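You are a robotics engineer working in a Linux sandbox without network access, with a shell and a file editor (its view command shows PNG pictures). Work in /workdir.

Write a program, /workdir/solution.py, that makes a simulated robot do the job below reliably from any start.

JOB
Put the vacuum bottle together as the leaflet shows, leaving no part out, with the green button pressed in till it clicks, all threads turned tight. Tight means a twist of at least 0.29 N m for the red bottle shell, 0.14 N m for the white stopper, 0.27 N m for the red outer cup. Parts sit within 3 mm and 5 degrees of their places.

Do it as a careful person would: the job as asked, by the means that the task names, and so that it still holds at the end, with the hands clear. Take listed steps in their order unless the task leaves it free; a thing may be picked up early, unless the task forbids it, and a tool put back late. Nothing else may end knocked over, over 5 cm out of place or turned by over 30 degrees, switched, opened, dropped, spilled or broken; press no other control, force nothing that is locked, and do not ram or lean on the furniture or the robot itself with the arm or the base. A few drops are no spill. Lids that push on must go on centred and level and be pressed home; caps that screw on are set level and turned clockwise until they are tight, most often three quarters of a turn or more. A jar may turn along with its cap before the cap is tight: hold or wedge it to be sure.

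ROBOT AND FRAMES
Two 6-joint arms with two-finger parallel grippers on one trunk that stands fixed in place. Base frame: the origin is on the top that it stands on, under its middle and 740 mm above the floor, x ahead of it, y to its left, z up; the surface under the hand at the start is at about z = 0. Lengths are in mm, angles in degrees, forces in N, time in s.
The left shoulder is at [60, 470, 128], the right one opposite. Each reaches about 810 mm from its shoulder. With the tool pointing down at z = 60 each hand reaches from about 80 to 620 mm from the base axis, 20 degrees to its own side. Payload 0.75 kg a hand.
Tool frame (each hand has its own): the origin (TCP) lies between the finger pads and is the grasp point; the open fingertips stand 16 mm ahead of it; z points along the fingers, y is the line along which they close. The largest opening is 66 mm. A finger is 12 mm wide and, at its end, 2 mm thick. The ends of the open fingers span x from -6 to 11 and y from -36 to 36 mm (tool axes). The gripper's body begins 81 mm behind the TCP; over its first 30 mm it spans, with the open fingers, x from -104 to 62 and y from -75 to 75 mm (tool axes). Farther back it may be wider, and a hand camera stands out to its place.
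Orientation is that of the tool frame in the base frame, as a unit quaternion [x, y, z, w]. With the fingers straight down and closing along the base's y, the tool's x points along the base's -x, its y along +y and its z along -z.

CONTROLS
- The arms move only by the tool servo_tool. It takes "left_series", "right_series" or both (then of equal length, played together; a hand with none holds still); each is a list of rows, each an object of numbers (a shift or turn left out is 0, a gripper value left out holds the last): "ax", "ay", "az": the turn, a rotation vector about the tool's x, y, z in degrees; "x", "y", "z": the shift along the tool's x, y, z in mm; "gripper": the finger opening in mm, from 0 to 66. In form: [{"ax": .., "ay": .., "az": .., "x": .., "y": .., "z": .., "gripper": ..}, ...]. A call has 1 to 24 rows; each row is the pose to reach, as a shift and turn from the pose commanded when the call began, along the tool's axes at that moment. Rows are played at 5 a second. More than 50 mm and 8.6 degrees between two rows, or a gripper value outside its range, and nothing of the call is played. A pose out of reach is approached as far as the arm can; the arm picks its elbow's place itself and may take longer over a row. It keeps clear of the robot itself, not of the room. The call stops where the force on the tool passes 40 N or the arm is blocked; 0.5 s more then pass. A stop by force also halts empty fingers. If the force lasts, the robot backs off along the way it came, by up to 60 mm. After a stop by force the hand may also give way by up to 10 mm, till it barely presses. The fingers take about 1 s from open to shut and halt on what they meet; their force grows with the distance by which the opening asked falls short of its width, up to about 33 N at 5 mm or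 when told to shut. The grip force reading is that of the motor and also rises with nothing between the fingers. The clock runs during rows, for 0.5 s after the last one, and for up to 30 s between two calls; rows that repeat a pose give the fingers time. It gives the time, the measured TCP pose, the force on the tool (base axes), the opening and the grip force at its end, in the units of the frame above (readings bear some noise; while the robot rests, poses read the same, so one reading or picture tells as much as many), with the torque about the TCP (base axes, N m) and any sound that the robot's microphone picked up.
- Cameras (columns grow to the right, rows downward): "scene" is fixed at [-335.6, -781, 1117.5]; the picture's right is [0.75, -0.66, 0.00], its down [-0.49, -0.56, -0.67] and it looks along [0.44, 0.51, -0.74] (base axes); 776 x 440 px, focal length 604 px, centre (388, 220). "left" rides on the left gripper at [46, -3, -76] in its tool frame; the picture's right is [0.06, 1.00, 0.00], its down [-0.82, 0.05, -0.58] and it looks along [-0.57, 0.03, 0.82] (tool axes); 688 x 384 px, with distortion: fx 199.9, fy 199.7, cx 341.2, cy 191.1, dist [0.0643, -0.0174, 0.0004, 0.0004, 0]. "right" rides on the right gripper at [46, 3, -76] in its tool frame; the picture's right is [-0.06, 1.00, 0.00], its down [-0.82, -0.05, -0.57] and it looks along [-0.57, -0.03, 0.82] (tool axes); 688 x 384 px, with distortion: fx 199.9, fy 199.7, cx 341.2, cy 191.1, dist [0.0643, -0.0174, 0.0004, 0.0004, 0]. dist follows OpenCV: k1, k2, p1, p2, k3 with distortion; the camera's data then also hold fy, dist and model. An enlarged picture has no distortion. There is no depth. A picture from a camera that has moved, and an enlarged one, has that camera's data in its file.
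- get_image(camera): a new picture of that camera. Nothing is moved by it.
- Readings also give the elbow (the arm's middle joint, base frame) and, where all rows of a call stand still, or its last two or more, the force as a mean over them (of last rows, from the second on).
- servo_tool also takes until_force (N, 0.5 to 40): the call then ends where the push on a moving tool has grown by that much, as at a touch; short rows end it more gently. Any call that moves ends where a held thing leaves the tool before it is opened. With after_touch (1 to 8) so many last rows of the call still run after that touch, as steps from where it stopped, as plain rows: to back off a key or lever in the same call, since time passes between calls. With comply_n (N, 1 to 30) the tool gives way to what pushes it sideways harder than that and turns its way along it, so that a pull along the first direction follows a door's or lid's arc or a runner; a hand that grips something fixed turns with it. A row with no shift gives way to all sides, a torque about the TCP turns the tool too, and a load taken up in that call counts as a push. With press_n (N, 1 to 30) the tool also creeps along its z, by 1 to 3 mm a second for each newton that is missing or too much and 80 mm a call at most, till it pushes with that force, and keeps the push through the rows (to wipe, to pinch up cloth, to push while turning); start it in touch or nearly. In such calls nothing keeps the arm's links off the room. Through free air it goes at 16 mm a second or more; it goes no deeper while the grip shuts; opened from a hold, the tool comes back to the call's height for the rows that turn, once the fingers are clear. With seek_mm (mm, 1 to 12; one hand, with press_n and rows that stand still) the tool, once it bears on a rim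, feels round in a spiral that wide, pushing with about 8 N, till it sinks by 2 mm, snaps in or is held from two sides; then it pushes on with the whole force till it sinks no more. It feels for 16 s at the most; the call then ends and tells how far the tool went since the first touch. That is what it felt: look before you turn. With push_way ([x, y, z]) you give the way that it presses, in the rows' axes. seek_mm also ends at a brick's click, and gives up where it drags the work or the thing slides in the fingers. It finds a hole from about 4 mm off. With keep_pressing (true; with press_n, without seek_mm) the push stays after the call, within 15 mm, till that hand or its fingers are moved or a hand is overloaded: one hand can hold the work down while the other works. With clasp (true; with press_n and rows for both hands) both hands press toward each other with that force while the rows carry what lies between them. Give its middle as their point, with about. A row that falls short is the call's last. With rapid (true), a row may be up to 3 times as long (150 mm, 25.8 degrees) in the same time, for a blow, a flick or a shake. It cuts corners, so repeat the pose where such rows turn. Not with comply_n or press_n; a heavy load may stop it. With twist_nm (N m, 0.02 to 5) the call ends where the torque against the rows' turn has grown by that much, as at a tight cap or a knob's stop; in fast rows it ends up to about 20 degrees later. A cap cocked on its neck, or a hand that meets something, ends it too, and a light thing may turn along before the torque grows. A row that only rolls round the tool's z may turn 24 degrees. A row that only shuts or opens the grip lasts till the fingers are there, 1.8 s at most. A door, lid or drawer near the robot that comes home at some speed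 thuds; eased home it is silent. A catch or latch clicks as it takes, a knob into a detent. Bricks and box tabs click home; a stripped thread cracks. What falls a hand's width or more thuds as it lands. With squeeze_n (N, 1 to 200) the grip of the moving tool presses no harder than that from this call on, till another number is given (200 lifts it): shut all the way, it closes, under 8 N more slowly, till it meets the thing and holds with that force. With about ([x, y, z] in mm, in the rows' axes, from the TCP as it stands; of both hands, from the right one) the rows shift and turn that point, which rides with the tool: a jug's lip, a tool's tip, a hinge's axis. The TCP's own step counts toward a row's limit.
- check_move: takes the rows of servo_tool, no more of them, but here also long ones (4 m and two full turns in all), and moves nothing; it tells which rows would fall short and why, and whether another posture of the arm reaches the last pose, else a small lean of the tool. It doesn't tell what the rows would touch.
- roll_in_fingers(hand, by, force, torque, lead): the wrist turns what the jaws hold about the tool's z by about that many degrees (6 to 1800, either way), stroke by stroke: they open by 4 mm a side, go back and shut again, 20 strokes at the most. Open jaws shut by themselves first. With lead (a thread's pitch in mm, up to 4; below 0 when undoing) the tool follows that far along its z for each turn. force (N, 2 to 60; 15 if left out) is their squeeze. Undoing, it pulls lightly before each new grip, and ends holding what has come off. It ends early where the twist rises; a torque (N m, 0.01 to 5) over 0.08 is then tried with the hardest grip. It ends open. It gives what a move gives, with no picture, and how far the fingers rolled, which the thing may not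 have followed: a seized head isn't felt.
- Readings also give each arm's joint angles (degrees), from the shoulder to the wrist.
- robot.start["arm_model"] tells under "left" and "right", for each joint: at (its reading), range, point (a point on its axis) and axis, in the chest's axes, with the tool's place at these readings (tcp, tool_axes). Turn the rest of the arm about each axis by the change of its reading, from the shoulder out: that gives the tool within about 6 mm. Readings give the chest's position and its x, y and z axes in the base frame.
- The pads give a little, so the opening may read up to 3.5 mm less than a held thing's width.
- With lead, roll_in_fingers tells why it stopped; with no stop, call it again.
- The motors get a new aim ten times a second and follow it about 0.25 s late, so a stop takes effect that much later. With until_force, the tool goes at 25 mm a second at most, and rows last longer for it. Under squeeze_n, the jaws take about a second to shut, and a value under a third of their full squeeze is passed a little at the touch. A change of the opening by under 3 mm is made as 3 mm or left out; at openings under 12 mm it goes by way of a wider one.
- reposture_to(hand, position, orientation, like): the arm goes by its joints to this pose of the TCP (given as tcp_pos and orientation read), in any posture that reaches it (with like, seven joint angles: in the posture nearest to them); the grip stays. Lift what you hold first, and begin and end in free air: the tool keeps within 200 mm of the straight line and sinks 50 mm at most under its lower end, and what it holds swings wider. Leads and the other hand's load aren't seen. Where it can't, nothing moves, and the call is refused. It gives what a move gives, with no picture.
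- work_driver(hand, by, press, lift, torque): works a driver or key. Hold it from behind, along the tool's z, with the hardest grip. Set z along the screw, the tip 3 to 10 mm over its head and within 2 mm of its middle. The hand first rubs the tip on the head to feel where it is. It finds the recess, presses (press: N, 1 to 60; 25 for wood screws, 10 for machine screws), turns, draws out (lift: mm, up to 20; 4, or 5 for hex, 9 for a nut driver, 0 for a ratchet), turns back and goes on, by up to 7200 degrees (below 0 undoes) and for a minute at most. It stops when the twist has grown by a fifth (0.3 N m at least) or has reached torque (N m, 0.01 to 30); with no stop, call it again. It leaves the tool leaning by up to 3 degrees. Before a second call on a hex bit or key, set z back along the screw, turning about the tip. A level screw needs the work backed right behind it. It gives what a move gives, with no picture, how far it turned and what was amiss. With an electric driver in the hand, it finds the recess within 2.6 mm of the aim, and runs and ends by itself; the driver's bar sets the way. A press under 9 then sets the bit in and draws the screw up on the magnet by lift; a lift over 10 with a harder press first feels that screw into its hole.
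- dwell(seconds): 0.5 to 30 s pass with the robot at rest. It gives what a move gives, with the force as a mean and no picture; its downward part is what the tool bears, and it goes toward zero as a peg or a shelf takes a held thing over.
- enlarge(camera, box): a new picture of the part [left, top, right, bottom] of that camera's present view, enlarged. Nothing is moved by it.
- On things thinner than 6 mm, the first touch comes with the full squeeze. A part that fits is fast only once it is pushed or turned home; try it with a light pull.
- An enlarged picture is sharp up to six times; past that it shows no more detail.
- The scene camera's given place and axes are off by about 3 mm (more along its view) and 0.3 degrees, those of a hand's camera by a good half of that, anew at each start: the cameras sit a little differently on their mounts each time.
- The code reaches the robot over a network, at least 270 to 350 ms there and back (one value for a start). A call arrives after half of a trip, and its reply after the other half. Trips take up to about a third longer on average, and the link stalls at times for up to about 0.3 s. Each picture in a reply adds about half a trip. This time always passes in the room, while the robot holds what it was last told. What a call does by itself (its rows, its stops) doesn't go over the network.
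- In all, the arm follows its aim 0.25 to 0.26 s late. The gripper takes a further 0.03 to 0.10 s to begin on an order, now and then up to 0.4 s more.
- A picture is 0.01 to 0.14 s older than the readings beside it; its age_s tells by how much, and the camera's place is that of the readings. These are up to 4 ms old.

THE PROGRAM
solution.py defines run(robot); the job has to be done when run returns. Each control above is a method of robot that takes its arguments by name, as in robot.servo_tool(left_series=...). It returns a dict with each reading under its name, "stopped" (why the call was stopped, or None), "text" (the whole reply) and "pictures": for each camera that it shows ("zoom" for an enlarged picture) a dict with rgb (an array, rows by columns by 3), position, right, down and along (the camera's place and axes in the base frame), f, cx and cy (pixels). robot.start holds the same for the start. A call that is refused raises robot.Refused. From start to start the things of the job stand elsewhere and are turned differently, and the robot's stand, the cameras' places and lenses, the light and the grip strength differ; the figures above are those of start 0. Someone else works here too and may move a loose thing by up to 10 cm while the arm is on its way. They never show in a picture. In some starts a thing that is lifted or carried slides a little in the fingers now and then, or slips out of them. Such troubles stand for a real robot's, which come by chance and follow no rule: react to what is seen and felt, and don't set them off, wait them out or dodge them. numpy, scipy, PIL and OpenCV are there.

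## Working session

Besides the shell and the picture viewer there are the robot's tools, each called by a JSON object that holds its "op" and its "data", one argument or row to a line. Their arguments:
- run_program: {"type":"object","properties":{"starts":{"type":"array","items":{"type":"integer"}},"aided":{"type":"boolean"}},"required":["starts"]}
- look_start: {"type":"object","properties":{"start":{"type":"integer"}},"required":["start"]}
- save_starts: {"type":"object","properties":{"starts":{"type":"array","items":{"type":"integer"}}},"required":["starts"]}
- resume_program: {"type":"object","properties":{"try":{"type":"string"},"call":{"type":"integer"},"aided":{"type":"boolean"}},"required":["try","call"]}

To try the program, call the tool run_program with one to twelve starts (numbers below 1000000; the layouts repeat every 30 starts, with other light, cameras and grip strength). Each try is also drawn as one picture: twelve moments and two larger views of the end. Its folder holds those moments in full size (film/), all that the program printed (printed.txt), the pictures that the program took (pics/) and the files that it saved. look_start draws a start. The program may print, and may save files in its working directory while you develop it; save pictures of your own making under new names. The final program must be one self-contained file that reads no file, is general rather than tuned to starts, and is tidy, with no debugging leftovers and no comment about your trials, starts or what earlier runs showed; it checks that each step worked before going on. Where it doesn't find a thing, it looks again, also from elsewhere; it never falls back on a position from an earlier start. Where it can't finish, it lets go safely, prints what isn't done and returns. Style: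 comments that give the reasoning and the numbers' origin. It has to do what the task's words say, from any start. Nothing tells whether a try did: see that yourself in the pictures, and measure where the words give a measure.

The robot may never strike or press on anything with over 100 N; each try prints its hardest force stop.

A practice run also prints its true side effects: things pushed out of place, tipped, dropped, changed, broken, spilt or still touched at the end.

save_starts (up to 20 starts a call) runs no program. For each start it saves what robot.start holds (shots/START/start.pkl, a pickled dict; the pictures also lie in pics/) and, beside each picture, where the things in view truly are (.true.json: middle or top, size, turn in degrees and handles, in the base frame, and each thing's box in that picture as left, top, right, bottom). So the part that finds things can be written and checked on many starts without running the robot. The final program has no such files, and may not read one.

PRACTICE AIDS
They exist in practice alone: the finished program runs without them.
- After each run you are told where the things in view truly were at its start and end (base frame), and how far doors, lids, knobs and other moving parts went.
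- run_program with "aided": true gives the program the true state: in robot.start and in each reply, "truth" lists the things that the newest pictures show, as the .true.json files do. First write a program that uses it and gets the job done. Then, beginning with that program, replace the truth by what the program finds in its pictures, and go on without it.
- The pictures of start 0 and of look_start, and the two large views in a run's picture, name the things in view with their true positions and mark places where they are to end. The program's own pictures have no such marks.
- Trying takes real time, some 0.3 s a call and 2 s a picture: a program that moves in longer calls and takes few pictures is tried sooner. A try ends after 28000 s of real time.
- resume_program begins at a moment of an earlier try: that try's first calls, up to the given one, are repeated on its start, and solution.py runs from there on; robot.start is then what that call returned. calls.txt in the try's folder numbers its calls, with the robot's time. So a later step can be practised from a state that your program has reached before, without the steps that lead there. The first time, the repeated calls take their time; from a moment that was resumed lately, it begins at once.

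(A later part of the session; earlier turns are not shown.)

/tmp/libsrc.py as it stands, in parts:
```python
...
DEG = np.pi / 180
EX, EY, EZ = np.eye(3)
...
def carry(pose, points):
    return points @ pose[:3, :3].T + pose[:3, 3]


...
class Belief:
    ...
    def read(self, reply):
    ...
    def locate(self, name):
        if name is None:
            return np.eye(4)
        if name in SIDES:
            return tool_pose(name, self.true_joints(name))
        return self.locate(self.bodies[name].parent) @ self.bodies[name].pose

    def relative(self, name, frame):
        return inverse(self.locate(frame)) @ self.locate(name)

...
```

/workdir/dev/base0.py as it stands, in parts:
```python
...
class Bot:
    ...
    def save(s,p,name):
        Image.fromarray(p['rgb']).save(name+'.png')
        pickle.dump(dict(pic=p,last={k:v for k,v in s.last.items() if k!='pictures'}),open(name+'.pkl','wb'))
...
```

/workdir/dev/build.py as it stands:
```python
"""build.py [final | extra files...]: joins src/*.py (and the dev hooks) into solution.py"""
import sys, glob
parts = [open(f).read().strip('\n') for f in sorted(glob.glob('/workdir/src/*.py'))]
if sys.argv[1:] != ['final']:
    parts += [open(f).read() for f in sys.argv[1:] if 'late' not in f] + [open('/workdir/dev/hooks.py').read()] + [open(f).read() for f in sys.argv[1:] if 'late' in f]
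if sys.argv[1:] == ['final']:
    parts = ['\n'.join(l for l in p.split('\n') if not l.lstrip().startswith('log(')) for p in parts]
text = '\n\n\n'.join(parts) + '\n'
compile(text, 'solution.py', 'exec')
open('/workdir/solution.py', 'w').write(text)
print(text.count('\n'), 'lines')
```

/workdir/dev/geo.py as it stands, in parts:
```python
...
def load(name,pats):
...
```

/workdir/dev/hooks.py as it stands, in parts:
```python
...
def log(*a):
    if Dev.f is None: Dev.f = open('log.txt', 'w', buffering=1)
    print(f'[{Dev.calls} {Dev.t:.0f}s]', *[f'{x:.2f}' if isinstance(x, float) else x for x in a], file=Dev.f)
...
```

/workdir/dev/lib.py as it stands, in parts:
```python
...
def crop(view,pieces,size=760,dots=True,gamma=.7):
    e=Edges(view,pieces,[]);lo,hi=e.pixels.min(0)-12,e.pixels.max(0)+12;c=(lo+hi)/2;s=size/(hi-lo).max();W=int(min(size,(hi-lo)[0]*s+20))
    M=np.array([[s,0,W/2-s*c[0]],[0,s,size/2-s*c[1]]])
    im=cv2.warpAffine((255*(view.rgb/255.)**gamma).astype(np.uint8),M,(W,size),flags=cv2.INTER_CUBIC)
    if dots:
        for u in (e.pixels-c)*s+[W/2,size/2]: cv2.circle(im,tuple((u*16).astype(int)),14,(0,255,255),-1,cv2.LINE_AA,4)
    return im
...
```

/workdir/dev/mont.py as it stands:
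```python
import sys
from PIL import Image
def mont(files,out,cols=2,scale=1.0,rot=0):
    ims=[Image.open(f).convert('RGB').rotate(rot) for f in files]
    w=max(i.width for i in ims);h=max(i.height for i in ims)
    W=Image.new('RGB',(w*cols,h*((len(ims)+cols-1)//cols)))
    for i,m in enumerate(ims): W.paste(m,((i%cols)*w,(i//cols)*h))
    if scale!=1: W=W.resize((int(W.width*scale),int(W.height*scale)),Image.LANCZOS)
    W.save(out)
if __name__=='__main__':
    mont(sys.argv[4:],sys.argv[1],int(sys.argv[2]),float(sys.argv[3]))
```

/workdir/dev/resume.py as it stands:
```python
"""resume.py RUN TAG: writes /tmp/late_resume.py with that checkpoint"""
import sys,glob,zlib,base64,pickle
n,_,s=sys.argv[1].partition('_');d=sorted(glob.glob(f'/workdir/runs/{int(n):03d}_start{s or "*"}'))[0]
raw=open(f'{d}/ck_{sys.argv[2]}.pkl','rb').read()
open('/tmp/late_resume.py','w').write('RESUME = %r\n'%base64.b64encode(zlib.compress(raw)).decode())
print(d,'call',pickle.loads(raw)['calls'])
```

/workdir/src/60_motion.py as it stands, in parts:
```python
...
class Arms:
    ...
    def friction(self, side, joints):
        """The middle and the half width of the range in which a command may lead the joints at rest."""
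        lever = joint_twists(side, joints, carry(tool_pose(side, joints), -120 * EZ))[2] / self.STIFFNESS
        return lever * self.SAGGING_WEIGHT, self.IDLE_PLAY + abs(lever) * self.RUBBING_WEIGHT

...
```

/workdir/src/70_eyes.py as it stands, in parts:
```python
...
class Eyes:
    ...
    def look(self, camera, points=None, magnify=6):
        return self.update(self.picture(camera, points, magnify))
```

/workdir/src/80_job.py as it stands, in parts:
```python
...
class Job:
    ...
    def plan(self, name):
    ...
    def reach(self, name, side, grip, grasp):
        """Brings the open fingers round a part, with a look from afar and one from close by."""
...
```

```bash
cd /workdir; dev/L 14_12; dev/L 14_7
```

```text
[9 12s] CHECKPOINT cushion
[9 12s] PLAN cushion 0.53 ('left',) (0,)
[15 26s] GRIP cushion 54.80
[17 29s] HOVER cushion 0.28
[21 36s] MISS [ -1.33   0.16 -17.44] [-0.83  0.15  0.  ] sd [0.21 0.19 0.3 ]
[27 44s] MISS [ 0.47 -1.21  0.11] [-0.19  0.02 -0.  ] sd [0.17 0.17 0.56]
[33 52s] MISS [-0.87  0.88  0.1 ] [0.35 0.35 0.  ] sd [0.16 0.16 0.54]
[37 57s] MISS [-0.66 -0.25  0.03] [ 0.26  0.28 -0.  ] sd [0.15 0.16 0.53]
[42 65s] LOWER cushion to 6.00 F 0 got [-0.45 -0.05  4.29]
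[43 67s] LOWER cushion to 0.00 F 3 got [-0.4  -0.36 -0.83]
[48 72s] CHECKPOINT liner
[48 72s] PLAN liner 1.07 ('right',) (-30,)
[56 92s] GRIP liner 0.00
[56 92s] Traceback (most recent call last):
  File "solution.py", line 1393, in run
    try: experiment(resumed(robot)) if 'RESUME' in globals() else _run(robot)
                                                                  ~~~~^^^^^^^
  File "solution.py", line 1274, in run
    experiment(job)
    ~~~~~~~~~~^^^^^
  File "solution.py", line 1296, in experiment
    checkpoint(job, name); job.install(name)
                           ~~~~~~~~~~~^^^^^^
  File "solution.py", line 1257, in install
    self.pick(name, side, grip, grasp)
    ~~~~~~~~~^^^^^^^^^^^^^^^^^^^^^^^^^
  File "solution.py", line 1197, in pick
    self.seize(name, side, grip)
    ~~~~~~~~~~^^^^^^^^^^^^^^^^^^
  File "solution.py", line 1191, in seize
    raise Setback('the fingers did not close on it')
<run_path>.Setback: the fingers did not close on it

[56 92s] END cpu 4.53
[9 12s] CHECKPOINT cushion
[9 12s] PLAN cushion 0.43 ('left',) (0,)
[15 26s]   . servo l 6 tcp [209.3  52.6  35.2] lag [-0.24 -0.4  -0.26  0.    0.24 -0.07] F [0.8, -1.8, 0.2] M [0.07, 0.02, 0.01] w 55.20 0.00 stopped in row 3 (left hand): the held thing left the tool; the commanded pose
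[15 26s] GRIP cushion 55.20
[17 28s] HOVER cushion 0.12
[21 32s] MISS [ -2.06  -2.19 -14.83] [ 0.67 -1.32 -0.  ] sd [0.2  0.18 0.31]
[23 35s] MISS [-0.11 -0.37  1.34] [-0.32  0.07  0.  ] sd [0.15 0.15 0.51]
[24 38s] LOWER cushion to 6.00 F 0 got [-0.7   0.32  4.82]
[25 40s] LOWER cushion to 0.00 F 3 got [-0.85  0.07 -0.38]
[30 45s] CHECKPOINT liner
[30 45s] PLAN liner 1.07 ('right',) (-30,)
[40 67s] GRIP liner 32.40
[42 69s] HOVER liner 0.03
[45 72s] MISS [  1.42  -3.88 -12.23] [-0.56 -0.01  0.  ] sd [0.41 0.28 0.45]
[47 76s] MISS [ 0.6   0.36 -1.66] [ 0.12  0.05 -0.  ] sd [0.33 0.26 0.35]
[49 80s] LOWER liner to 8.00 F 0 got [-1.72  0.11  8.5 ]
[50 82s] LOWER liner to 0.00 F 3 got [-0.58 -0.81  0.73]
[55 87s] CHECKPOINT gasket
[55 87s] PLAN gasket 1.70 ('right',) (30,)
[63 101s] GRIP gasket 39.60
[65 104s] HOVER gasket 0.63
[69 114s] MISS [ -2.48   1.04 -14.24] [ 0.35 -0.13  0.  ] sd [2.28 2.06 2.16]
[72 118s] MISS [0.54 0.45 2.19] [ 0.21 -0.19  0.  ] sd [2.28 2.06 2.24]
[76 124s] LOWER gasket to 15.60 F 0 got [ 0.5   0.6  17.03]
[77 127s] LOWER gasket to 0.00 F 3 got [-1.16  0.04  1.09]
[82 132s] CHECKPOINT shell
[82 132s] END cpu 7.67
```

```bash
cd /workdir && V=1 dev/L 14_12 49 56 | head -12; V=1 dev/L 14_7 31 42; V=1 dev/L 14_7 56 65; ls runs/014_start12/film; python3 -c "
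from PIL import Image
im=Image.open('runs/014_start12/film.png');w,h=im.size;im.crop((0,h-390,w,h)).save('/tmp/b.png')"; ls runs/014_start7/v*; python3 dev/mont.py /tmp/a.png 2 0.75 runs/014_start12/v05[0-9].jpg runs/014_start7/v03[0-9].jpg
```

```text
[49 78s]   . servo l 18 tcp [267.7 450.3 237.8] lag [ 0.49 -0.47 -0.01 -0.02 -0.16 -0.1 ] F [1.5, -0.3, 1.2] M [0.04, -0.05, -0.03] w 65.80 0.00  
[50 84s]   . servo r 21 tcp [ 302.8 -131.9  192.2] lag [ 0.12 -0.08 -1.15 -0.21 -0.24  0.11] F [-1.9, -1.6, -1.1] M [-0.06, 0.03, -0.02] w 55.00 0.00  
[52 86s]   . servo r 3 tcp [ 307.7 -127.4  177.1] lag [-0.32 -0.02 -0.25  0.22 -0.14 -0.33] F [0.3, 1.2, 1.7] M [-0.04, 0.03, 0.02] w 55.00 0.10  
[54 88s]   . servo r 5 tcp [ 315.1 -114.5  148.7] lag [ 0.23 -0.37 -0.76  0.17 -0.56 -0.13] F [-1.5, -1.7, 0.3] M [-0.03, 0.04, -0.01] w 55.00 0.00  
[55 90s]   . servo r 2 tcp [ 316.5 -113.6  150.4] lag [-0.07 -1.71 -0.74  0.32 -0.27  0.05] F [1.2, 0.0, -1.9] M [0.03, 0.02, -0.01] w 55.00 0.10  
[56 92s]   . servo r 6 tcp [ 316.7 -113.2  154.1] lag [-0.06 -1.28 -0.77  0.22  0.    0.05] F [0.1, 1.5, -0.9] M [-0.02, -0.01, 0.0] w 0.00 21.50  
[56 92s] GRIP liner 0.00
[56 92s] Traceback (most recent call last):
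  File "solution.py", line 1393, in run
    try: experiment(resumed(robot)) if 'RESUME' in globals() else _run(robot)
                                                                  ~~~~^^^^^^^
  File "solution.py", line 1274, in run
[31 51s]   . servo l 17 tcp [269.  451.9 237.5] lag [ 0.38 -0.67  0.02 -0.15 -0.05 -0.01] F [1.3, -1.0, 0.7] M [0.01, -0.06, 0.03] w 66.00 0.10  
[32 56s]   . servo r 21 tcp [ 304.8 -131.4  193.3] lag [ 0.21 -0.02 -0.9   0.   -0.31  0.  ] F [-0.8, -2.8, -0.3] M [-0.03, 0.02, 0.01] w 55.20 0.00  
[34 58s]   . servo r 3 tcp [ 308.7 -127.1  177.6] lag [ 0.34 -0.01 -0.02 -0.11 -0.39 -0.11] F [0.6, 0.5, 1.6] M [0.02, 0.04, -0.04] w 55.20 0.10  
[36 61s]   . servo r 5 tcp [ 317.3 -113.2  152.2] lag [ 0.49 -0.16  0.25 -0.06 -0.43  0.47] F [0.2, 0.1, 2.3] M [-0.07, -0.01, 0.02] w 55.20 0.00  
[37 62s]   . servo r 2 tcp [ 315.  -114.9  150.5] lag [ 0.13 -0.84 -0.41  0.08 -0.66 -0.35] F [-1.3, -0.7, -1.1] M [0.01, -0.06, -0.05] w 55.20 0.00  
[38 63s]   . servo r 2 tcp [ 315.5 -114.4  150.9] lag [ 0.12 -0.78 -0.48  0.   -1.09 -0.26] F [-0.4, -1.1, -1.5] M [-0.01, 0.07, -0.06] w 55.20 0.10  
[39 64s]   . servo r 2 tcp [ 315.9 -113.6  151.4] lag [ 0.12 -0.8  -0.46 -0.2  -1.02  0.39] F [-0.8, -1.6, -1.8] M [-0.05, 0.0, 0.03] w 55.20 0.10  
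[40 67s]   . servo r 6 tcp [ 316.6 -112.5  152.3] lag [ 0.13 -0.78 -0.44 -0.29 -0.61  0.39] F [-0.1, -0.2, 0.4] M [-0.06, 0.0, -0.01] w 32.40 29.00  
[40 67s] GRIP liner 32.40
[41 69s]   . servo r 7 tcp [ 317.8 -111.8  194.3] lag [ 0.11 -1.37 -0.97  0.   -0.3   0.3 ] F [1.0, 0.9, -3.6] M [0.04, 0.0, 0.0] w 32.40 28.70  
[42 69s] HOVER liner 0.03
[56 92s]   . servo r 11 tcp [ 227.7 -237.2   64.3] lag [-0.28 -1.26  0.47 -0.17 -0.16  0.  ] F [1.0, 3.4, -2.0] M [0.02, -0.03, -0.04] w 58.40 0.00  
[58 94s]   . servo r 3 tcp [ 229.  -246.2   47.1] lag [-0.32 -0.11  0.53 -0.27 -0.36  0.56] F [-0.4, -0.3, 1.1] M [-0.04, 0.02, 0.03] w 58.40 0.10  
[60 96s]   . servo r 2 tcp [ 228.7 -247.2   46.9] lag [-0.02  0.11 -0.01 -0.09  0.25  0.47] F [-0.5, -0.2, 1.2] M [0.06, 0.03, 0.03] w 58.40 0.20  
[61 97s]   . servo r 2 tcp [ 228.5 -247.3   45.4] lag [-0.02  0.21  0.   -0.1   0.07  0.48] F [-0.2, -0.1, 0.3] M [-0.02, 0.04, -0.02] w 58.40 0.10  
[62 99s]   . servo r 5 tcp [ 229.4 -260.7   23.9] lag [-0.38 -0.07  0.6  -0.26 -0.55  0.75] F [-0.4, 0.8, 2.7] M [0.02, 0.03, 0.02] w 58.40 0.10  
[63 101s]   . servo r 6 tcp [ 228.6 -262.4   24. ] lag [-0.37  0.02  0.37 -0.27 -0.67  0.45] F [-1.4, 2.5, 6.6] M [-0.07, 0.2, -0.08] w 39.60 0.80  
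[63 101s] GRIP gasket 39.60
[64 104s]   . servo r 7 tcp [ 228.  -264.    63.9] lag [-0.08 -0.9  -0.62  0.12  0.03  0.14] F [0.3, -1.1, -2.6] M [0.03, -0.05, 0.0] w 39.20 0.00  
[65 104s] HOVER gasket 0.63
00_0s.png
01_8s.png
02_19s.png
03_26s.png
04_39s.png
05_44s.png
06_57s.png
07_63s.png
08_73s.png
09_78s.png
10_88s.png
11_93s.png
runs/014_start7/v006.jpg
runs/014_start7/v007.jpg
runs/014_start7/v008.jpg
runs/014_start7/v009.jpg
runs/014_start7/v011.jpg
runs/014_start7/v013.jpg
runs/014_start7/v017.jpg
runs/014_start7/v020.jpg
runs/014_start7/v021.jpg
runs/014_start7/v023.jpg
runs/014_start7/v029.jpg
runs/014_start7/v030.jpg
runs/014_start7/v033.jpg
runs/014_start7/v035.jpg
runs/014_start7/v042.jpg
runs/014_start7/v044.jpg
runs/014_start7/v045.jpg
runs/014_start7/v047.jpg
runs/014_start7/v054.jpg
runs/014_start7/v055.jpg
runs/014_start7/v057.jpg
runs/014_start7/v059.jpg
runs/014_start7/v065.jpg
runs/014_start7/v068.jpg
runs/014_start7/v069.jpg
runs/014_start7/v072.jpg
runs/014_start7/v081.jpg
runs/014_start7/v082.jpg
```

View /tmp/b.png

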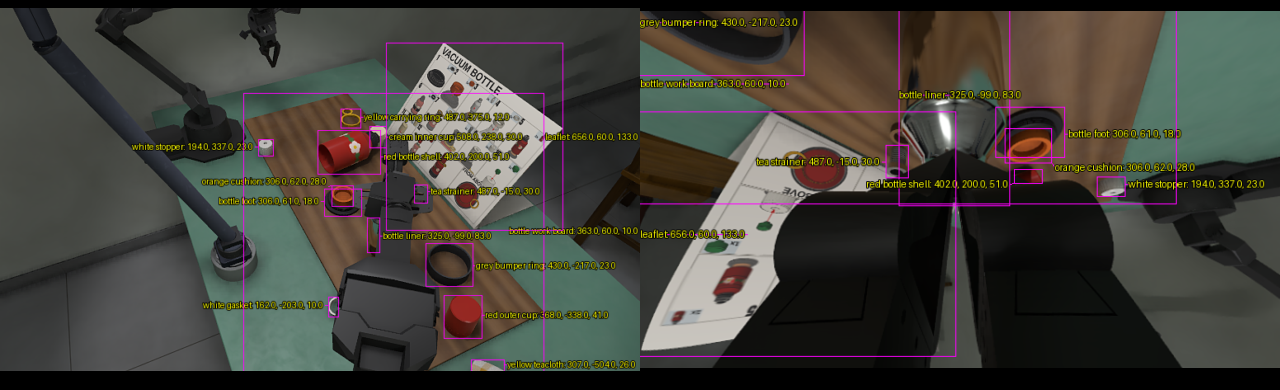

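```bash
cd /workdir && cat > dev/x3.py <<'E'
def experiment(job):
    name = 'liner'
    _, side, grip, grasp, _ = job.plan(name)
    job.reach(name, side, grip, grasp)
    for w in (42, 37, 33.5, 30, 26):
        job.arms.grip(side, w)
        job.eyes.look(side, carry(job.belief.locate(side), np.array([[-25, -30, 0], [25, 30, 30.]])), 3)
        log('REL', carry(job.belief.relative(name, side), EZ * 131))
E
python3 dev/resume.py 14_12 liner; python3 dev/build.py dev/x3.py /tmp/late_resume.py
```

```text
/workdir/runs/014_start12 call 48
1389 lines
```

{"op": "resume_program", "data": {
  "try": "runs/014_start12",
  "call": 48,
  "aided": true
}}

```text
start 12: the program ran to its end; ended at 105 s after 17 calls; force stops 0; side effects: tea flask liner is still touched; picture: runs/015_start12/film.png
truly, at the start (base frame, mm): orange cushion middle [157.0, 207.0, 17.0], turned -172.0 degrees; bottle liner middle [318.0, -110.0, 81.0], turned -90.0 degrees; white gasket middle [162.0, -203.0, 10.0], turned -14.0 degrees; grey bumper ring middle [430.0, -217.0, 23.0], turned -4.0 degrees; yellow carrying ring middle [487.0, 375.0, 12.0], turned 78.0 degrees; tea strainer middle [487.0, -15.0, 30.0], turned 163.0 degrees; cream inner cup middle [508.0, 238.0, 30.0], turned -100.0 degrees; red bottle shell middle [402.0, 200.0, 51.0], turned 7.0 degrees; white stopper middle [194.0, 337.0, 23.0], turned -14.0 degrees; green pouring button middle [298.0, -325.0, 15.0], turned -90.0 degrees; red outer cup middle [368.0, -338.0, 41.0], turned 177.0 degrees; bottle foot middle [308.0, 60.0, 18.0], turned -90.0 degrees; bottle work board middle [363.0, 60.0, 10.0], turned -90.0 degrees; leaflet middle [656.0, 60.0, 133.0], turned -90.0 degrees
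truly, at the end (base frame, mm): orange cushion middle [306.0, 62.0, 28.0], turned 77.0 degrees; bottle liner middle [318.0, -110.0, 81.0], turned -90.0 degrees; white gasket middle [162.0, -203.0, 10.0], turned -14.0 degrees; grey bumper ring middle [430.0, -217.0, 23.0], turned -4.0 degrees; yellow carrying ring middle [487.0, 375.0, 12.0], turned 78.0 degrees; tea strainer middle [487.0, -15.0, 30.0], turned 163.0 degrees; cream inner cup middle [508.0, 238.0, 30.0], turned -100.0 degrees; red bottle shell middle [402.0, 200.0, 51.0], turned 7.0 degrees; white stopper middle [194.0, 337.0, 23.0], turned -14.0 degrees; red outer cup middle [368.0, -338.0, 41.0], turned 177.0 degrees; bottle foot middle [306.0, 61.0, 18.0], turned -89.0 degrees; bottle work board middle [363.0, 60.0, 10.0], turned -90.0 degrees; leaflet middle [656.0, 60.0, 133.0], turned -90.0 degrees; yellow teacloth middle [307.0, -504.0, 26.0], its own corners [[310.0, -473.0, 1.0], [400.0, -546.0, 1.0], [336.0, -447.0, 1.0], [192.0, -516.0, 1.0]], 17% lying open
```

```bash
cd /workdir && ls runs | tail -2; V=3 dev/L 15 | grep -v " + \(board\|foot\|cushion\|strainer\|shell\|bumper\|inner\|stopper\)\|- \(board\|foot\|cushion\|strainer\|shell\|bumper\|inner\|stopper\)" | tail -32; python3 dev/mont.py /tmp/a.png 3 0.6 $(ls runs/015*/v0*.jpg | tail -6)
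```

```text
014_start7
015_start12
[55 90s]   . servo r 2 tcp [ 316.2 -114.4  151.8] lag [ 0.02 -1.49 -0.77  0.28  0.02 -0.4 ] F [0.6, 1.8, -0.9] M [-0.04, 0.07, -0.05] w 55.00 0.00  
[56 92s]   . servo r 6 tcp [ 315.7 -114.6  151.5] lag [ 0.02 -1.5  -0.76  0.18 -0.17 -0.2 ] F [0.1, 0.0, -1.8] M [0.02, -0.02, -0.01] w 42.00 0.00  
[57 92s] LOOK right camera f518
[57 92s]       + right      q0.92 vis0.83 n144 sur0.5 jump [ 0.  -0.2  0.5] [0.  0.2 0. ] 
[57 92s]       + liner      q0.51 vis0.68 n331 sur1.8 jump [ 0.7 -0.2  1.3] [0.2 0.  0.5] err[0.3 0.1 0.2] tilt 0.1/0
[57 92s]       joints [ 0.83 -0.11 -0.17 -1.3  -0.56  2.65 -0.    0.02  0.    0.06 -0.04  0.02]
[57 92s] REL [ 1.32  0.24 12.48]
[58 96s]   . servo r 6 tcp [ 316.6 -113.9  152.5] lag [ 0.03 -1.39 -0.75  0.18  0.13 -0.2 ] F [1.6, 1.0, -0.7] M [0.0, -0.01, -0.01] w 37.00 0.00  
[59 96s] LOOK right camera f525
[59 96s]       + right      q0.91 vis0.84 n145 sur0.3 jump [-0.  -0.1  0.3] [ 0.   0.2 -0. ] 
[59 96s]       + liner      q0.43 vis0.66 n319 sur0.9 jump [ 0.2 -0.3  0.9] [0.  0.  0.3] err[0.3 0.2 0.2] tilt 0.1/0
[59 96s]       joints [ 0.82 -0.09 -0.21 -1.26 -0.52  2.61 -0.    0.02 -0.01  0.08 -0.02  0.01]
[59 96s] REL [ 2.72  0.4  13.08]
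[60 99s]   . servo r 6 tcp [ 316.7 -113.9  152.7] lag [ 0.02 -1.39 -0.75  0.28  0.13 -0.2 ] F [0.2, 0.4, -0.9] M [0.02, -0.02, 0.03] w 34.10 0.20  
[61 99s] LOOK right camera f525
[61 99s]       + right      q0.87 vis0.75 n130 sur0.2 jump [-0.  -0.1  0.4] [ 0.   0.1 -0. ] 
[61 99s]       + liner      q0.46 vis0.65 n316 sur0.5 jump [ 0.2 -0.1  0.6] [-0.   0.   0.2] err[0.3 0.2 0.2] tilt 0.1/0
[61 99s]       joints [ 0.8  -0.07 -0.24 -1.22 -0.49  2.56 -0.    0.02 -0.01  0.08 -0.01 -0.  ]
[61 99s] REL [ 2.74  0.59 13.24]
[62 102s]   . servo r 6 tcp [ 316.5 -113.8  152.5] lag [-0.08 -1.38 -0.76  0.48  0.13 -0.4 ] F [1.0, -0.6, -0.7] M [0.04, -0.02, 0.08] w 32.80 13.40  
[63 102s] LOOK right camera f525
[63 102s]       + right      q0.86 vis0.68 n118 sur0.2 jump [-0.  -0.1  0.4] [ 0.   0.2 -0. ] 
[63 102s]       + liner      q0.48 vis0.65 n316 sur0.7 jump [ 0.1 -0.1  0.4] [ 0.1 -0.2  0.4] err[0.4 0.2 0.1] tilt 0.1/0
[63 102s]       joints [ 0.8  -0.05 -0.25 -1.2  -0.48  2.54  0.01  0.03 -0.    0.07 -0.03  0.03]
[63 102s] REL [ 2.67  0.21 13.17]
[64 105s]   . servo r 6 tcp [ 316.5 -113.8  152.4] lag [ 0.03 -1.39 -0.73  0.18  0.05 -0.1 ] F [0.0, 0.4, -0.3] M [0.04, -0.01, 0.01] w 32.30 27.30  
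[65 105s] LOOK right camera f525
[65 105s]       + right      q0.88 vis0.66 n115 sur0.1 jump [ 0.   0.  -0.1] [-0.   0.1 -0. ] 
[65 105s]       + liner      q0.46 vis0.65 n316 sur0.9 jump [-0.1  0.   0.4] [-0.  -0.1  0.1] err[0.4 0.2 0.1] tilt 0.1/0
[65 105s]       joints [ 0.8  -0.05 -0.26 -1.19 -0.48  2.53  0.02  0.03  0.01  0.04 -0.05  0.06]
[65 105s] REL [ 2.62  0.21 13.18]
[65 105s] END cpu 2.50
```

View /tmp/a.png

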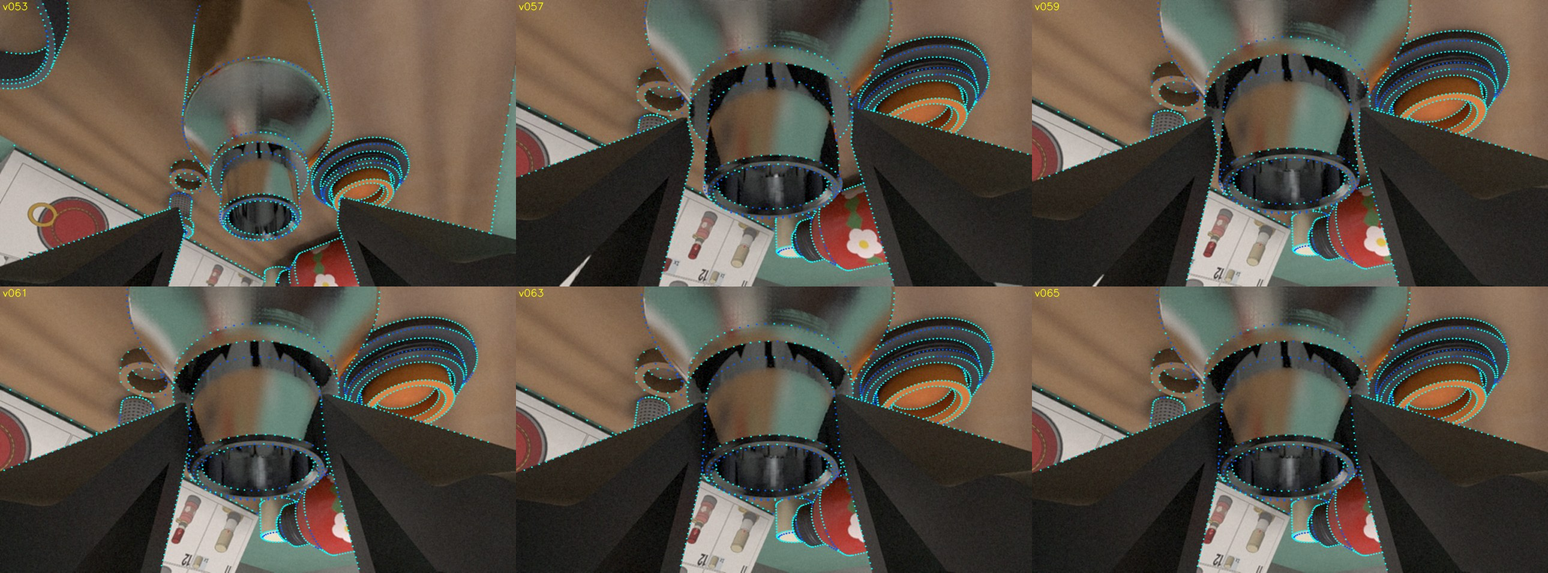

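```bash
cd /workdir && V=2 dev/L 14_7 57 65 | grep -i "gasket\|joints"; python3 dev/mont.py /tmp/a.png 3 0.6 runs/014_start7/v0{57,59,65}.jpg
```

```text
[57 92s]       + gasket     q0.68 vis1.00 n159 sur0.7 jump [-0.3 -0.4 -1.1] [0.1 0.1 0. ] err[ 0.2 -0.5  0.3] tilt 0.0/0
[57 92s]       joints [-0.04 -0.65  0.43  1.32 -1.11  1.07  0.08  0.09 -0.06  0.23 -0.11 -0.04]
[59 94s]       + gasket     q0.81 vis1.00 n357 sur0.3 jump [-0.3 -0.  -0.2] [ 0.1 -0.1 -0. ] err[ 0.3 -0.5  0.3] tilt 0.0/0
[59 94s]       joints [-0.04 -0.64  0.44  1.33 -1.14  1.08  0.08  0.09 -0.03  0.23 -0.11 -0.03]
[63 101s] GRIP gasket 39.60
[65 104s]       - gasket     q0.49 vis0.96 n432 sur2.5 jump [ 1.7 -0.1  3.5] [-5.2  1.1  0.3] err[ 1.6 -0.2 40.2] tilt 0.2/0
[65 104s]       joints [-0.04 -0.64  0.44  1.34 -1.15  1.08  0.05  0.04 -0.03  0.16 -0.1  -0.01]
[65 104s] HOVER gasket 0.63
```

View /tmp/a.png

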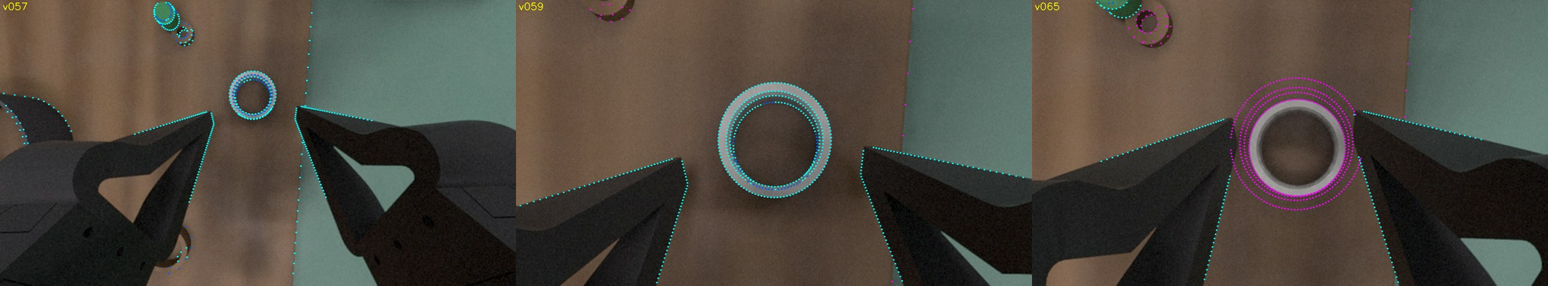

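```bash
cd /workdir && V=3 W=150 dev/L 14_12 21 42 | grep -v " [+-] \(board\|left\|strainer\|shell\|bumper\|inner\|stopper\|liner\|ring\|gasket\|outer\|button\)\|LOOK" | sed 's/ F \[.*//'
```

```text
[21 36s]       + foot       q0.66 vis0.79 n786 sur1.8 jump [ 0.3 -0.3  3.5] [ 0. -0. -0.] err[0.1 0.5 0.1] tilt 0.0/0
[21 36s]       + cushion    q0.66 vis0.34 n152 sur0.7 jump [-0.2 -0.2  0.5] [ 0.  -0.3  0.2] err[ 0.4  0.2 -0.4] tilt 0.8/1
[21 36s] MISS [ -1.33   0.16 -17.44] [-0.83  0.15  0.  ] sd [0.21 0.19 0.3 ]
[22 39s]   . servo l 4 tcp [305.4  58.   59.6] lag [ 0.28 -0.53 -0.03 -0.04 -0.02  0.15]
[23 40s]   . servo l 2 tcp [306.9  59.4  63.2] lag [-0.09 -1.84 -0.56  0.08 -0.17 -0.18]
[24 42s]   . servo l 2 tcp [305.9  57.9  62.9] lag [-0.05 -0.14 -0.62  0.1   0.05  0.24]
[25 43s]   . servo l 2 tcp [306.7  60.1  60.2] lag [-0.01 -0.38 -0.55 -0.13 -0.15 -0.  ]
[26 44s]   . servo l 2 tcp [305.6  59.4  61.4] lag [-0.08 -2.01 -0.57 -0.09 -0.27  0.1 ]
[27 44s]       + foot       q0.81 vis0.49 n502 sur0.5 jump [-0.6 -0.6  0.7] [ 0.8 -0.4  0.3] err[0.1 0.5 0.1] tilt 0.0/0
[27 44s]       + cushion    q0.61 vis0.99 n582 sur0.5 jump [0.  0.1 0. ] [-0.2  0.2  0. ] err[-0.4  0.7  0. ] tilt 0.2/0
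[27 44s]       joints [-0.98  0.04  0.2   2.59 -0.35 -2.28  0.07 -0.11 -0.1  -0.05 -0.03  0.1 ]
[27 44s] MISS [ 0.47 -1.21  0.11] [-0.19  0.02 -0.  ] sd [0.17 0.17 0.56]
[28 46s]   . servo l 2 tcp [306.2  59.2  61.9] lag [-0.01 -1.13 -0.59 -0.07 -0.28  0.01]
[29 48s]   . servo l 2 tcp [306.2  59.3  61.9] lag [-0.06 -1.16 -0.55 -0.01 -0.42 -0.  ]
[30 49s]   . servo l 2 tcp [307.5  58.6  61.9] lag [-0.06 -1.14 -0.56 -0.21 -0.17 -0.  ]
[31 51s]   . servo l 2 tcp [306.2  59.6  62. ] lag [-0.07 -1.16 -0.51 -0.21 -0.27 -0.  ]
[32 52s]   . servo l 2 tcp [307.2  57.4  61.8] lag [-0.06 -1.19 -0.55  0.06  0.02 -0.  ]
[33 52s]       + foot       q0.80 vis0.51 n504 sur0.5 jump [-0.   0.1  0.4] [ 0.7 -0.3  0.4] err[0.1 0.5 0.1] tilt 0.0/0
[33 52s]       + cushion    q0.62 vis0.99 n573 sur0.2 jump [-0.  0.  0.] [-0.1  0.2 -0.1] err[-0.1  0.7  0. ] tilt 0.5/1
[33 52s]       joints [-0.95  0.04  0.22  2.57 -0.37 -2.26  0.1  -0.11 -0.06 -0.07 -0.02  0.08]
[33 52s] MISS [-0.87  0.88  0.1 ] [0.35 0.35 0.  ] sd [0.16 0.16 0.54]
[34 54s]   . servo l 2 tcp [306.3  60.   61.7] lag [-0.07 -1.09 -0.69 -0.06 -0.05 -0.08]
[35 55s]   . servo l 2 tcp [305.4  59.3  61.8] lag [-0.04 -1.13 -0.57 -0.01 -0.55 -0.  ]
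[36 57s]   . servo l 2 tcp [306.9  59.1  61.8] lag [-0.08 -1.16 -0.55  0.13 -0.46 -0.  ]
[37 57s]       + foot       q0.81 vis0.50 n512 sur0.5 jump [-0.2 -0.5  0.5] [ 0.8 -0.3  0.4] err[0.1 0.5 0.1] tilt 0.0/0
[37 57s]       + cushion    q0.61 vis0.99 n584 sur0.1 jump [-0.  0.  0.] [-0.1  0.1  0. ] err[-0.3  0.8  0.1] tilt 0.4/0
[37 57s]       joints [-0.94  0.02  0.23  2.54 -0.39 -2.24  0.11 -0.13 -0.05 -0.12 -0.04  0.07]
[37 57s] MISS [-0.66 -0.25  0.03] [ 0.26  0.28 -0.  ] sd [0.15 0.16 0.53]
[38 59s]   . servo l 2 tcp [307.5  58.4  62.2] lag [-0.06 -1.13 -0.55 -0.29 -0.13 -0.03]
[39 60s]   . servo l 2 tcp [306.3  59.3  62.1] lag [-0.03 -1.15 -0.57 -0.28 -0.3   0.1 ]
[40 61s]   . servo l 2 tcp [307.3  57.   61.8] lag [-0.06 -1.22 -0.5  -0.01 -0.02 -0.02]
[41 63s]   . servo l 2 tcp [306.5  58.9  61.9] lag [-0.06 -1.15 -0.54  0.05  0.   -0.3 ]
[42 65s]   . servo l 6 tcp [306.2  58.7  49.2] lag [-0.06 -0.26 -0.48  0.01  0.37 -0.11]
[42 65s] LOWER cushion to 6.00 F 0 got [-0.45 -0.05  4.29]
```

```bash
cd /workdir && cat > /tmp/k.py <<'E'
exec(open('/workdir/dev/lib.py').read())
A=Arms.__new__(Arms);R=[]
for run in('011_start12','012_start12','012_start7','014_start12','014_start7'):
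    D=pickle.load(open(f'runs/{run}/data.pkl','rb'));bad=set()
    for p,d in zip(D,D[1:]):
        if d['control']=='reposture_to': bad.discard(d['args']['hand'])
        if d['control']!='servo_tool': continue
        s='left' if 'left_series' in d['args'] else 'right'
        if d['r']['stopped']: bad.add(s)
        if s in bad or d['q'][s][2]<32*DEG or abs(np.array(d['r'][s+'_force'])).max()>4: continue
        sag,play=A.friction(s,d['q'][s]);R.append(np.array([d['aim'][s]-p['aim'][s],d['q'][s]-p['q'][s],d['aim'][s]-d['q'][s]-sag,play,p['aim'][s]-p['q'][s]-sag])/DEG)
R=np.array(R)
for j in range(6):
    da,dq,lag,play,lag0=R[:,:,j].T;want=da+lag0
    print('joint',j,'play %.2f'%play.mean())
    for lo,hi in((-99,-8),(-8,-1.5),(-1.5,-.7),(-.7,-.35),(-.35,-.15),(-.15,.15),(.15,.35),(.35,.7),(.7,1.5),(1.5,8),(8,99)):
        m=(want>lo)&(want<=hi)
        if m.sum()>2: print(f'  [{lo},{hi}] n{m.sum()} lag {lag[m].mean():.2f}±{lag[m].std():.2f} dq {dq[m].mean():.2f}±{dq[m].std():.2f}',end=';')
    print()
E
python3 /tmp/k.py
```

```text
joint 0 play 0.28
  [-99,-8] n14 lag -0.45±0.26 dq -49.94±12.33;  [-8,-1.5] n10 lag -0.23±0.13 dq -2.99±1.91;  [-1.5,-0.7] n24 lag -0.18±0.18 dq -0.75±0.26;  [-0.7,-0.35] n21 lag -0.24±0.12 dq -0.33±0.17;  [-0.35,-0.15] n15 lag -0.21±0.12 dq -0.07±0.08;  [-0.15,0.15] n63 lag -0.01±0.08 dq 0.00±0.05;  [0.15,0.35] n7 lag 0.20±0.05 dq 0.05±0.09;  [0.35,0.7] n39 lag 0.26±0.11 dq 0.31±0.12;  [0.7,1.5] n29 lag 0.27±0.17 dq 0.79±0.39;  [1.5,8] n11 lag 0.21±0.16 dq 2.37±0.71;  [8,99] n19 lag 0.20±0.31 dq 46.71±28.96;
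joint 1 play 0.61
  [-99,-8] n20 lag -0.12±0.16 dq -44.69±16.97;  [-8,-1.5] n15 lag -0.44±0.25 dq -3.39±1.75;  [-1.5,-0.7] n32 lag -0.40±0.34 dq -0.56±0.37;  [-0.7,-0.35] n15 lag -0.40±0.18 dq -0.12±0.15;  [-0.35,-0.15] n5 lag -0.23±0.05 dq -0.00±0.02;  [-0.15,0.15] n44 lag 0.02±0.07 dq -0.01±0.04;  [0.15,0.35] n9 lag 0.20±0.06 dq 0.01±0.02;  [0.35,0.7] n11 lag 0.49±0.09 dq 0.05±0.07;  [0.7,1.5] n45 lag 0.63±0.15 dq 0.36±0.20;  [1.5,8] n39 lag 0.53±0.30 dq 2.15±1.22;  [8,99] n17 lag 0.60±0.16 dq 23.58±6.59;
joint 2 play 0.54
  [-99,-8] n12 lag -0.43±0.22 dq -27.36±11.56;  [-8,-1.5] n19 lag -0.55±0.16 dq -2.37±1.35;  [-1.5,-0.7] n46 lag -0.45±0.25 dq -0.50±0.32;  [-0.7,-0.35] n11 lag -0.38±0.20 dq -0.15±0.20;  [-0.35,-0.15] n10 lag -0.20±0.04 dq -0.00±0.02;  [-0.15,0.15] n52 lag 0.00±0.08 dq -0.00±0.06;  [0.15,0.35] n10 lag 0.20±0.15 dq 0.09±0.13;  [0.35,0.7] n18 lag 0.31±0.25 dq 0.18±0.23;  [0.7,1.5] n29 lag 0.51±0.17 dq 0.47±0.29;  [1.5,8] n22 lag 0.58±0.29 dq 2.49±1.23;  [8,99] n21 lag 0.48±0.15 dq 37.40±11.61;
joint 3 play 0.16
  [-8,-1.5] n16 lag -0.08±0.19 dq -2.73±1.87;  [-1.5,-0.7] n24 lag -0.05±0.12 dq -0.94±0.25;  [-0.7,-0.35] n30 lag -0.10±0.12 dq -0.43±0.15;  [-0.35,-0.15] n21 lag -0.07±0.14 dq -0.18±0.16;  [-0.15,0.15] n50 lag -0.02±0.10 dq -0.00±0.09;  [0.15,0.35] n21 lag 0.09±0.15 dq 0.18±0.15;  [0.35,0.7] n47 lag 0.14±0.14 dq 0.38±0.16;  [0.7,1.5] n25 lag 0.15±0.13 dq 0.89±0.28;  [1.5,8] n14 lag 0.16±0.17 dq 2.75±1.45;  [8,99] n3 lag 0.21±0.11 dq 15.58±5.18;
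joint 4 play 0.15
  [-99,-8] n26 lag -0.15±0.14 dq -17.55±10.52;  [-8,-1.5] n27 lag -0.17±0.26 dq -3.01±1.44;  [-1.5,-0.7] n23 lag -0.28±0.33 dq -0.63±0.33;  [-0.7,-0.35] n38 lag -0.18±0.23 dq -0.38±0.24;  [-0.35,-0.15] n16 lag -0.16±0.17 dq -0.10±0.16;  [-0.15,0.15] n12 lag -0.14±0.18 dq 0.14±0.21;  [0.15,0.35] n24 lag 0.04±0.15 dq 0.24±0.16;  [0.35,0.7] n38 lag 0.06±0.17 dq 0.44±0.19;  [0.7,1.5] n20 lag 0.04±0.16 dq 1.00±0.23;  [1.5,8] n19 lag 0.04±0.21 dq 4.95±2.34;  [8,99] n9 lag -0.05±0.12 dq 10.88±4.48;
joint 5 play 0.25
  [-99,-8] n20 lag -0.31±0.37 dq -35.12±18.86;  [-8,-1.5] n12 lag -0.22±0.28 dq -2.78±1.86;  [-1.5,-0.7] n25 lag -0.20±0.24 dq -0.71±0.32;  [-0.7,-0.35] n31 lag -0.19±0.13 dq -0.34±0.17;  [-0.35,-0.15] n16 lag -0.17±0.09 dq -0.08±0.09;  [-0.15,0.15] n33 lag 0.01±0.09 dq -0.01±0.07;  [0.15,0.35] n11 lag 0.14±0.12 dq 0.13±0.11;  [0.35,0.7] n44 lag 0.23±0.16 dq 0.30±0.16;  [0.7,1.5] n34 lag 0.19±0.20 dq 0.88±0.38;  [1.5,8] n11 lag 0.17±0.29 dq 2.65±0.62;  [8,99] n15 lag 0.22±0.36 dq 50.60±20.40;
```

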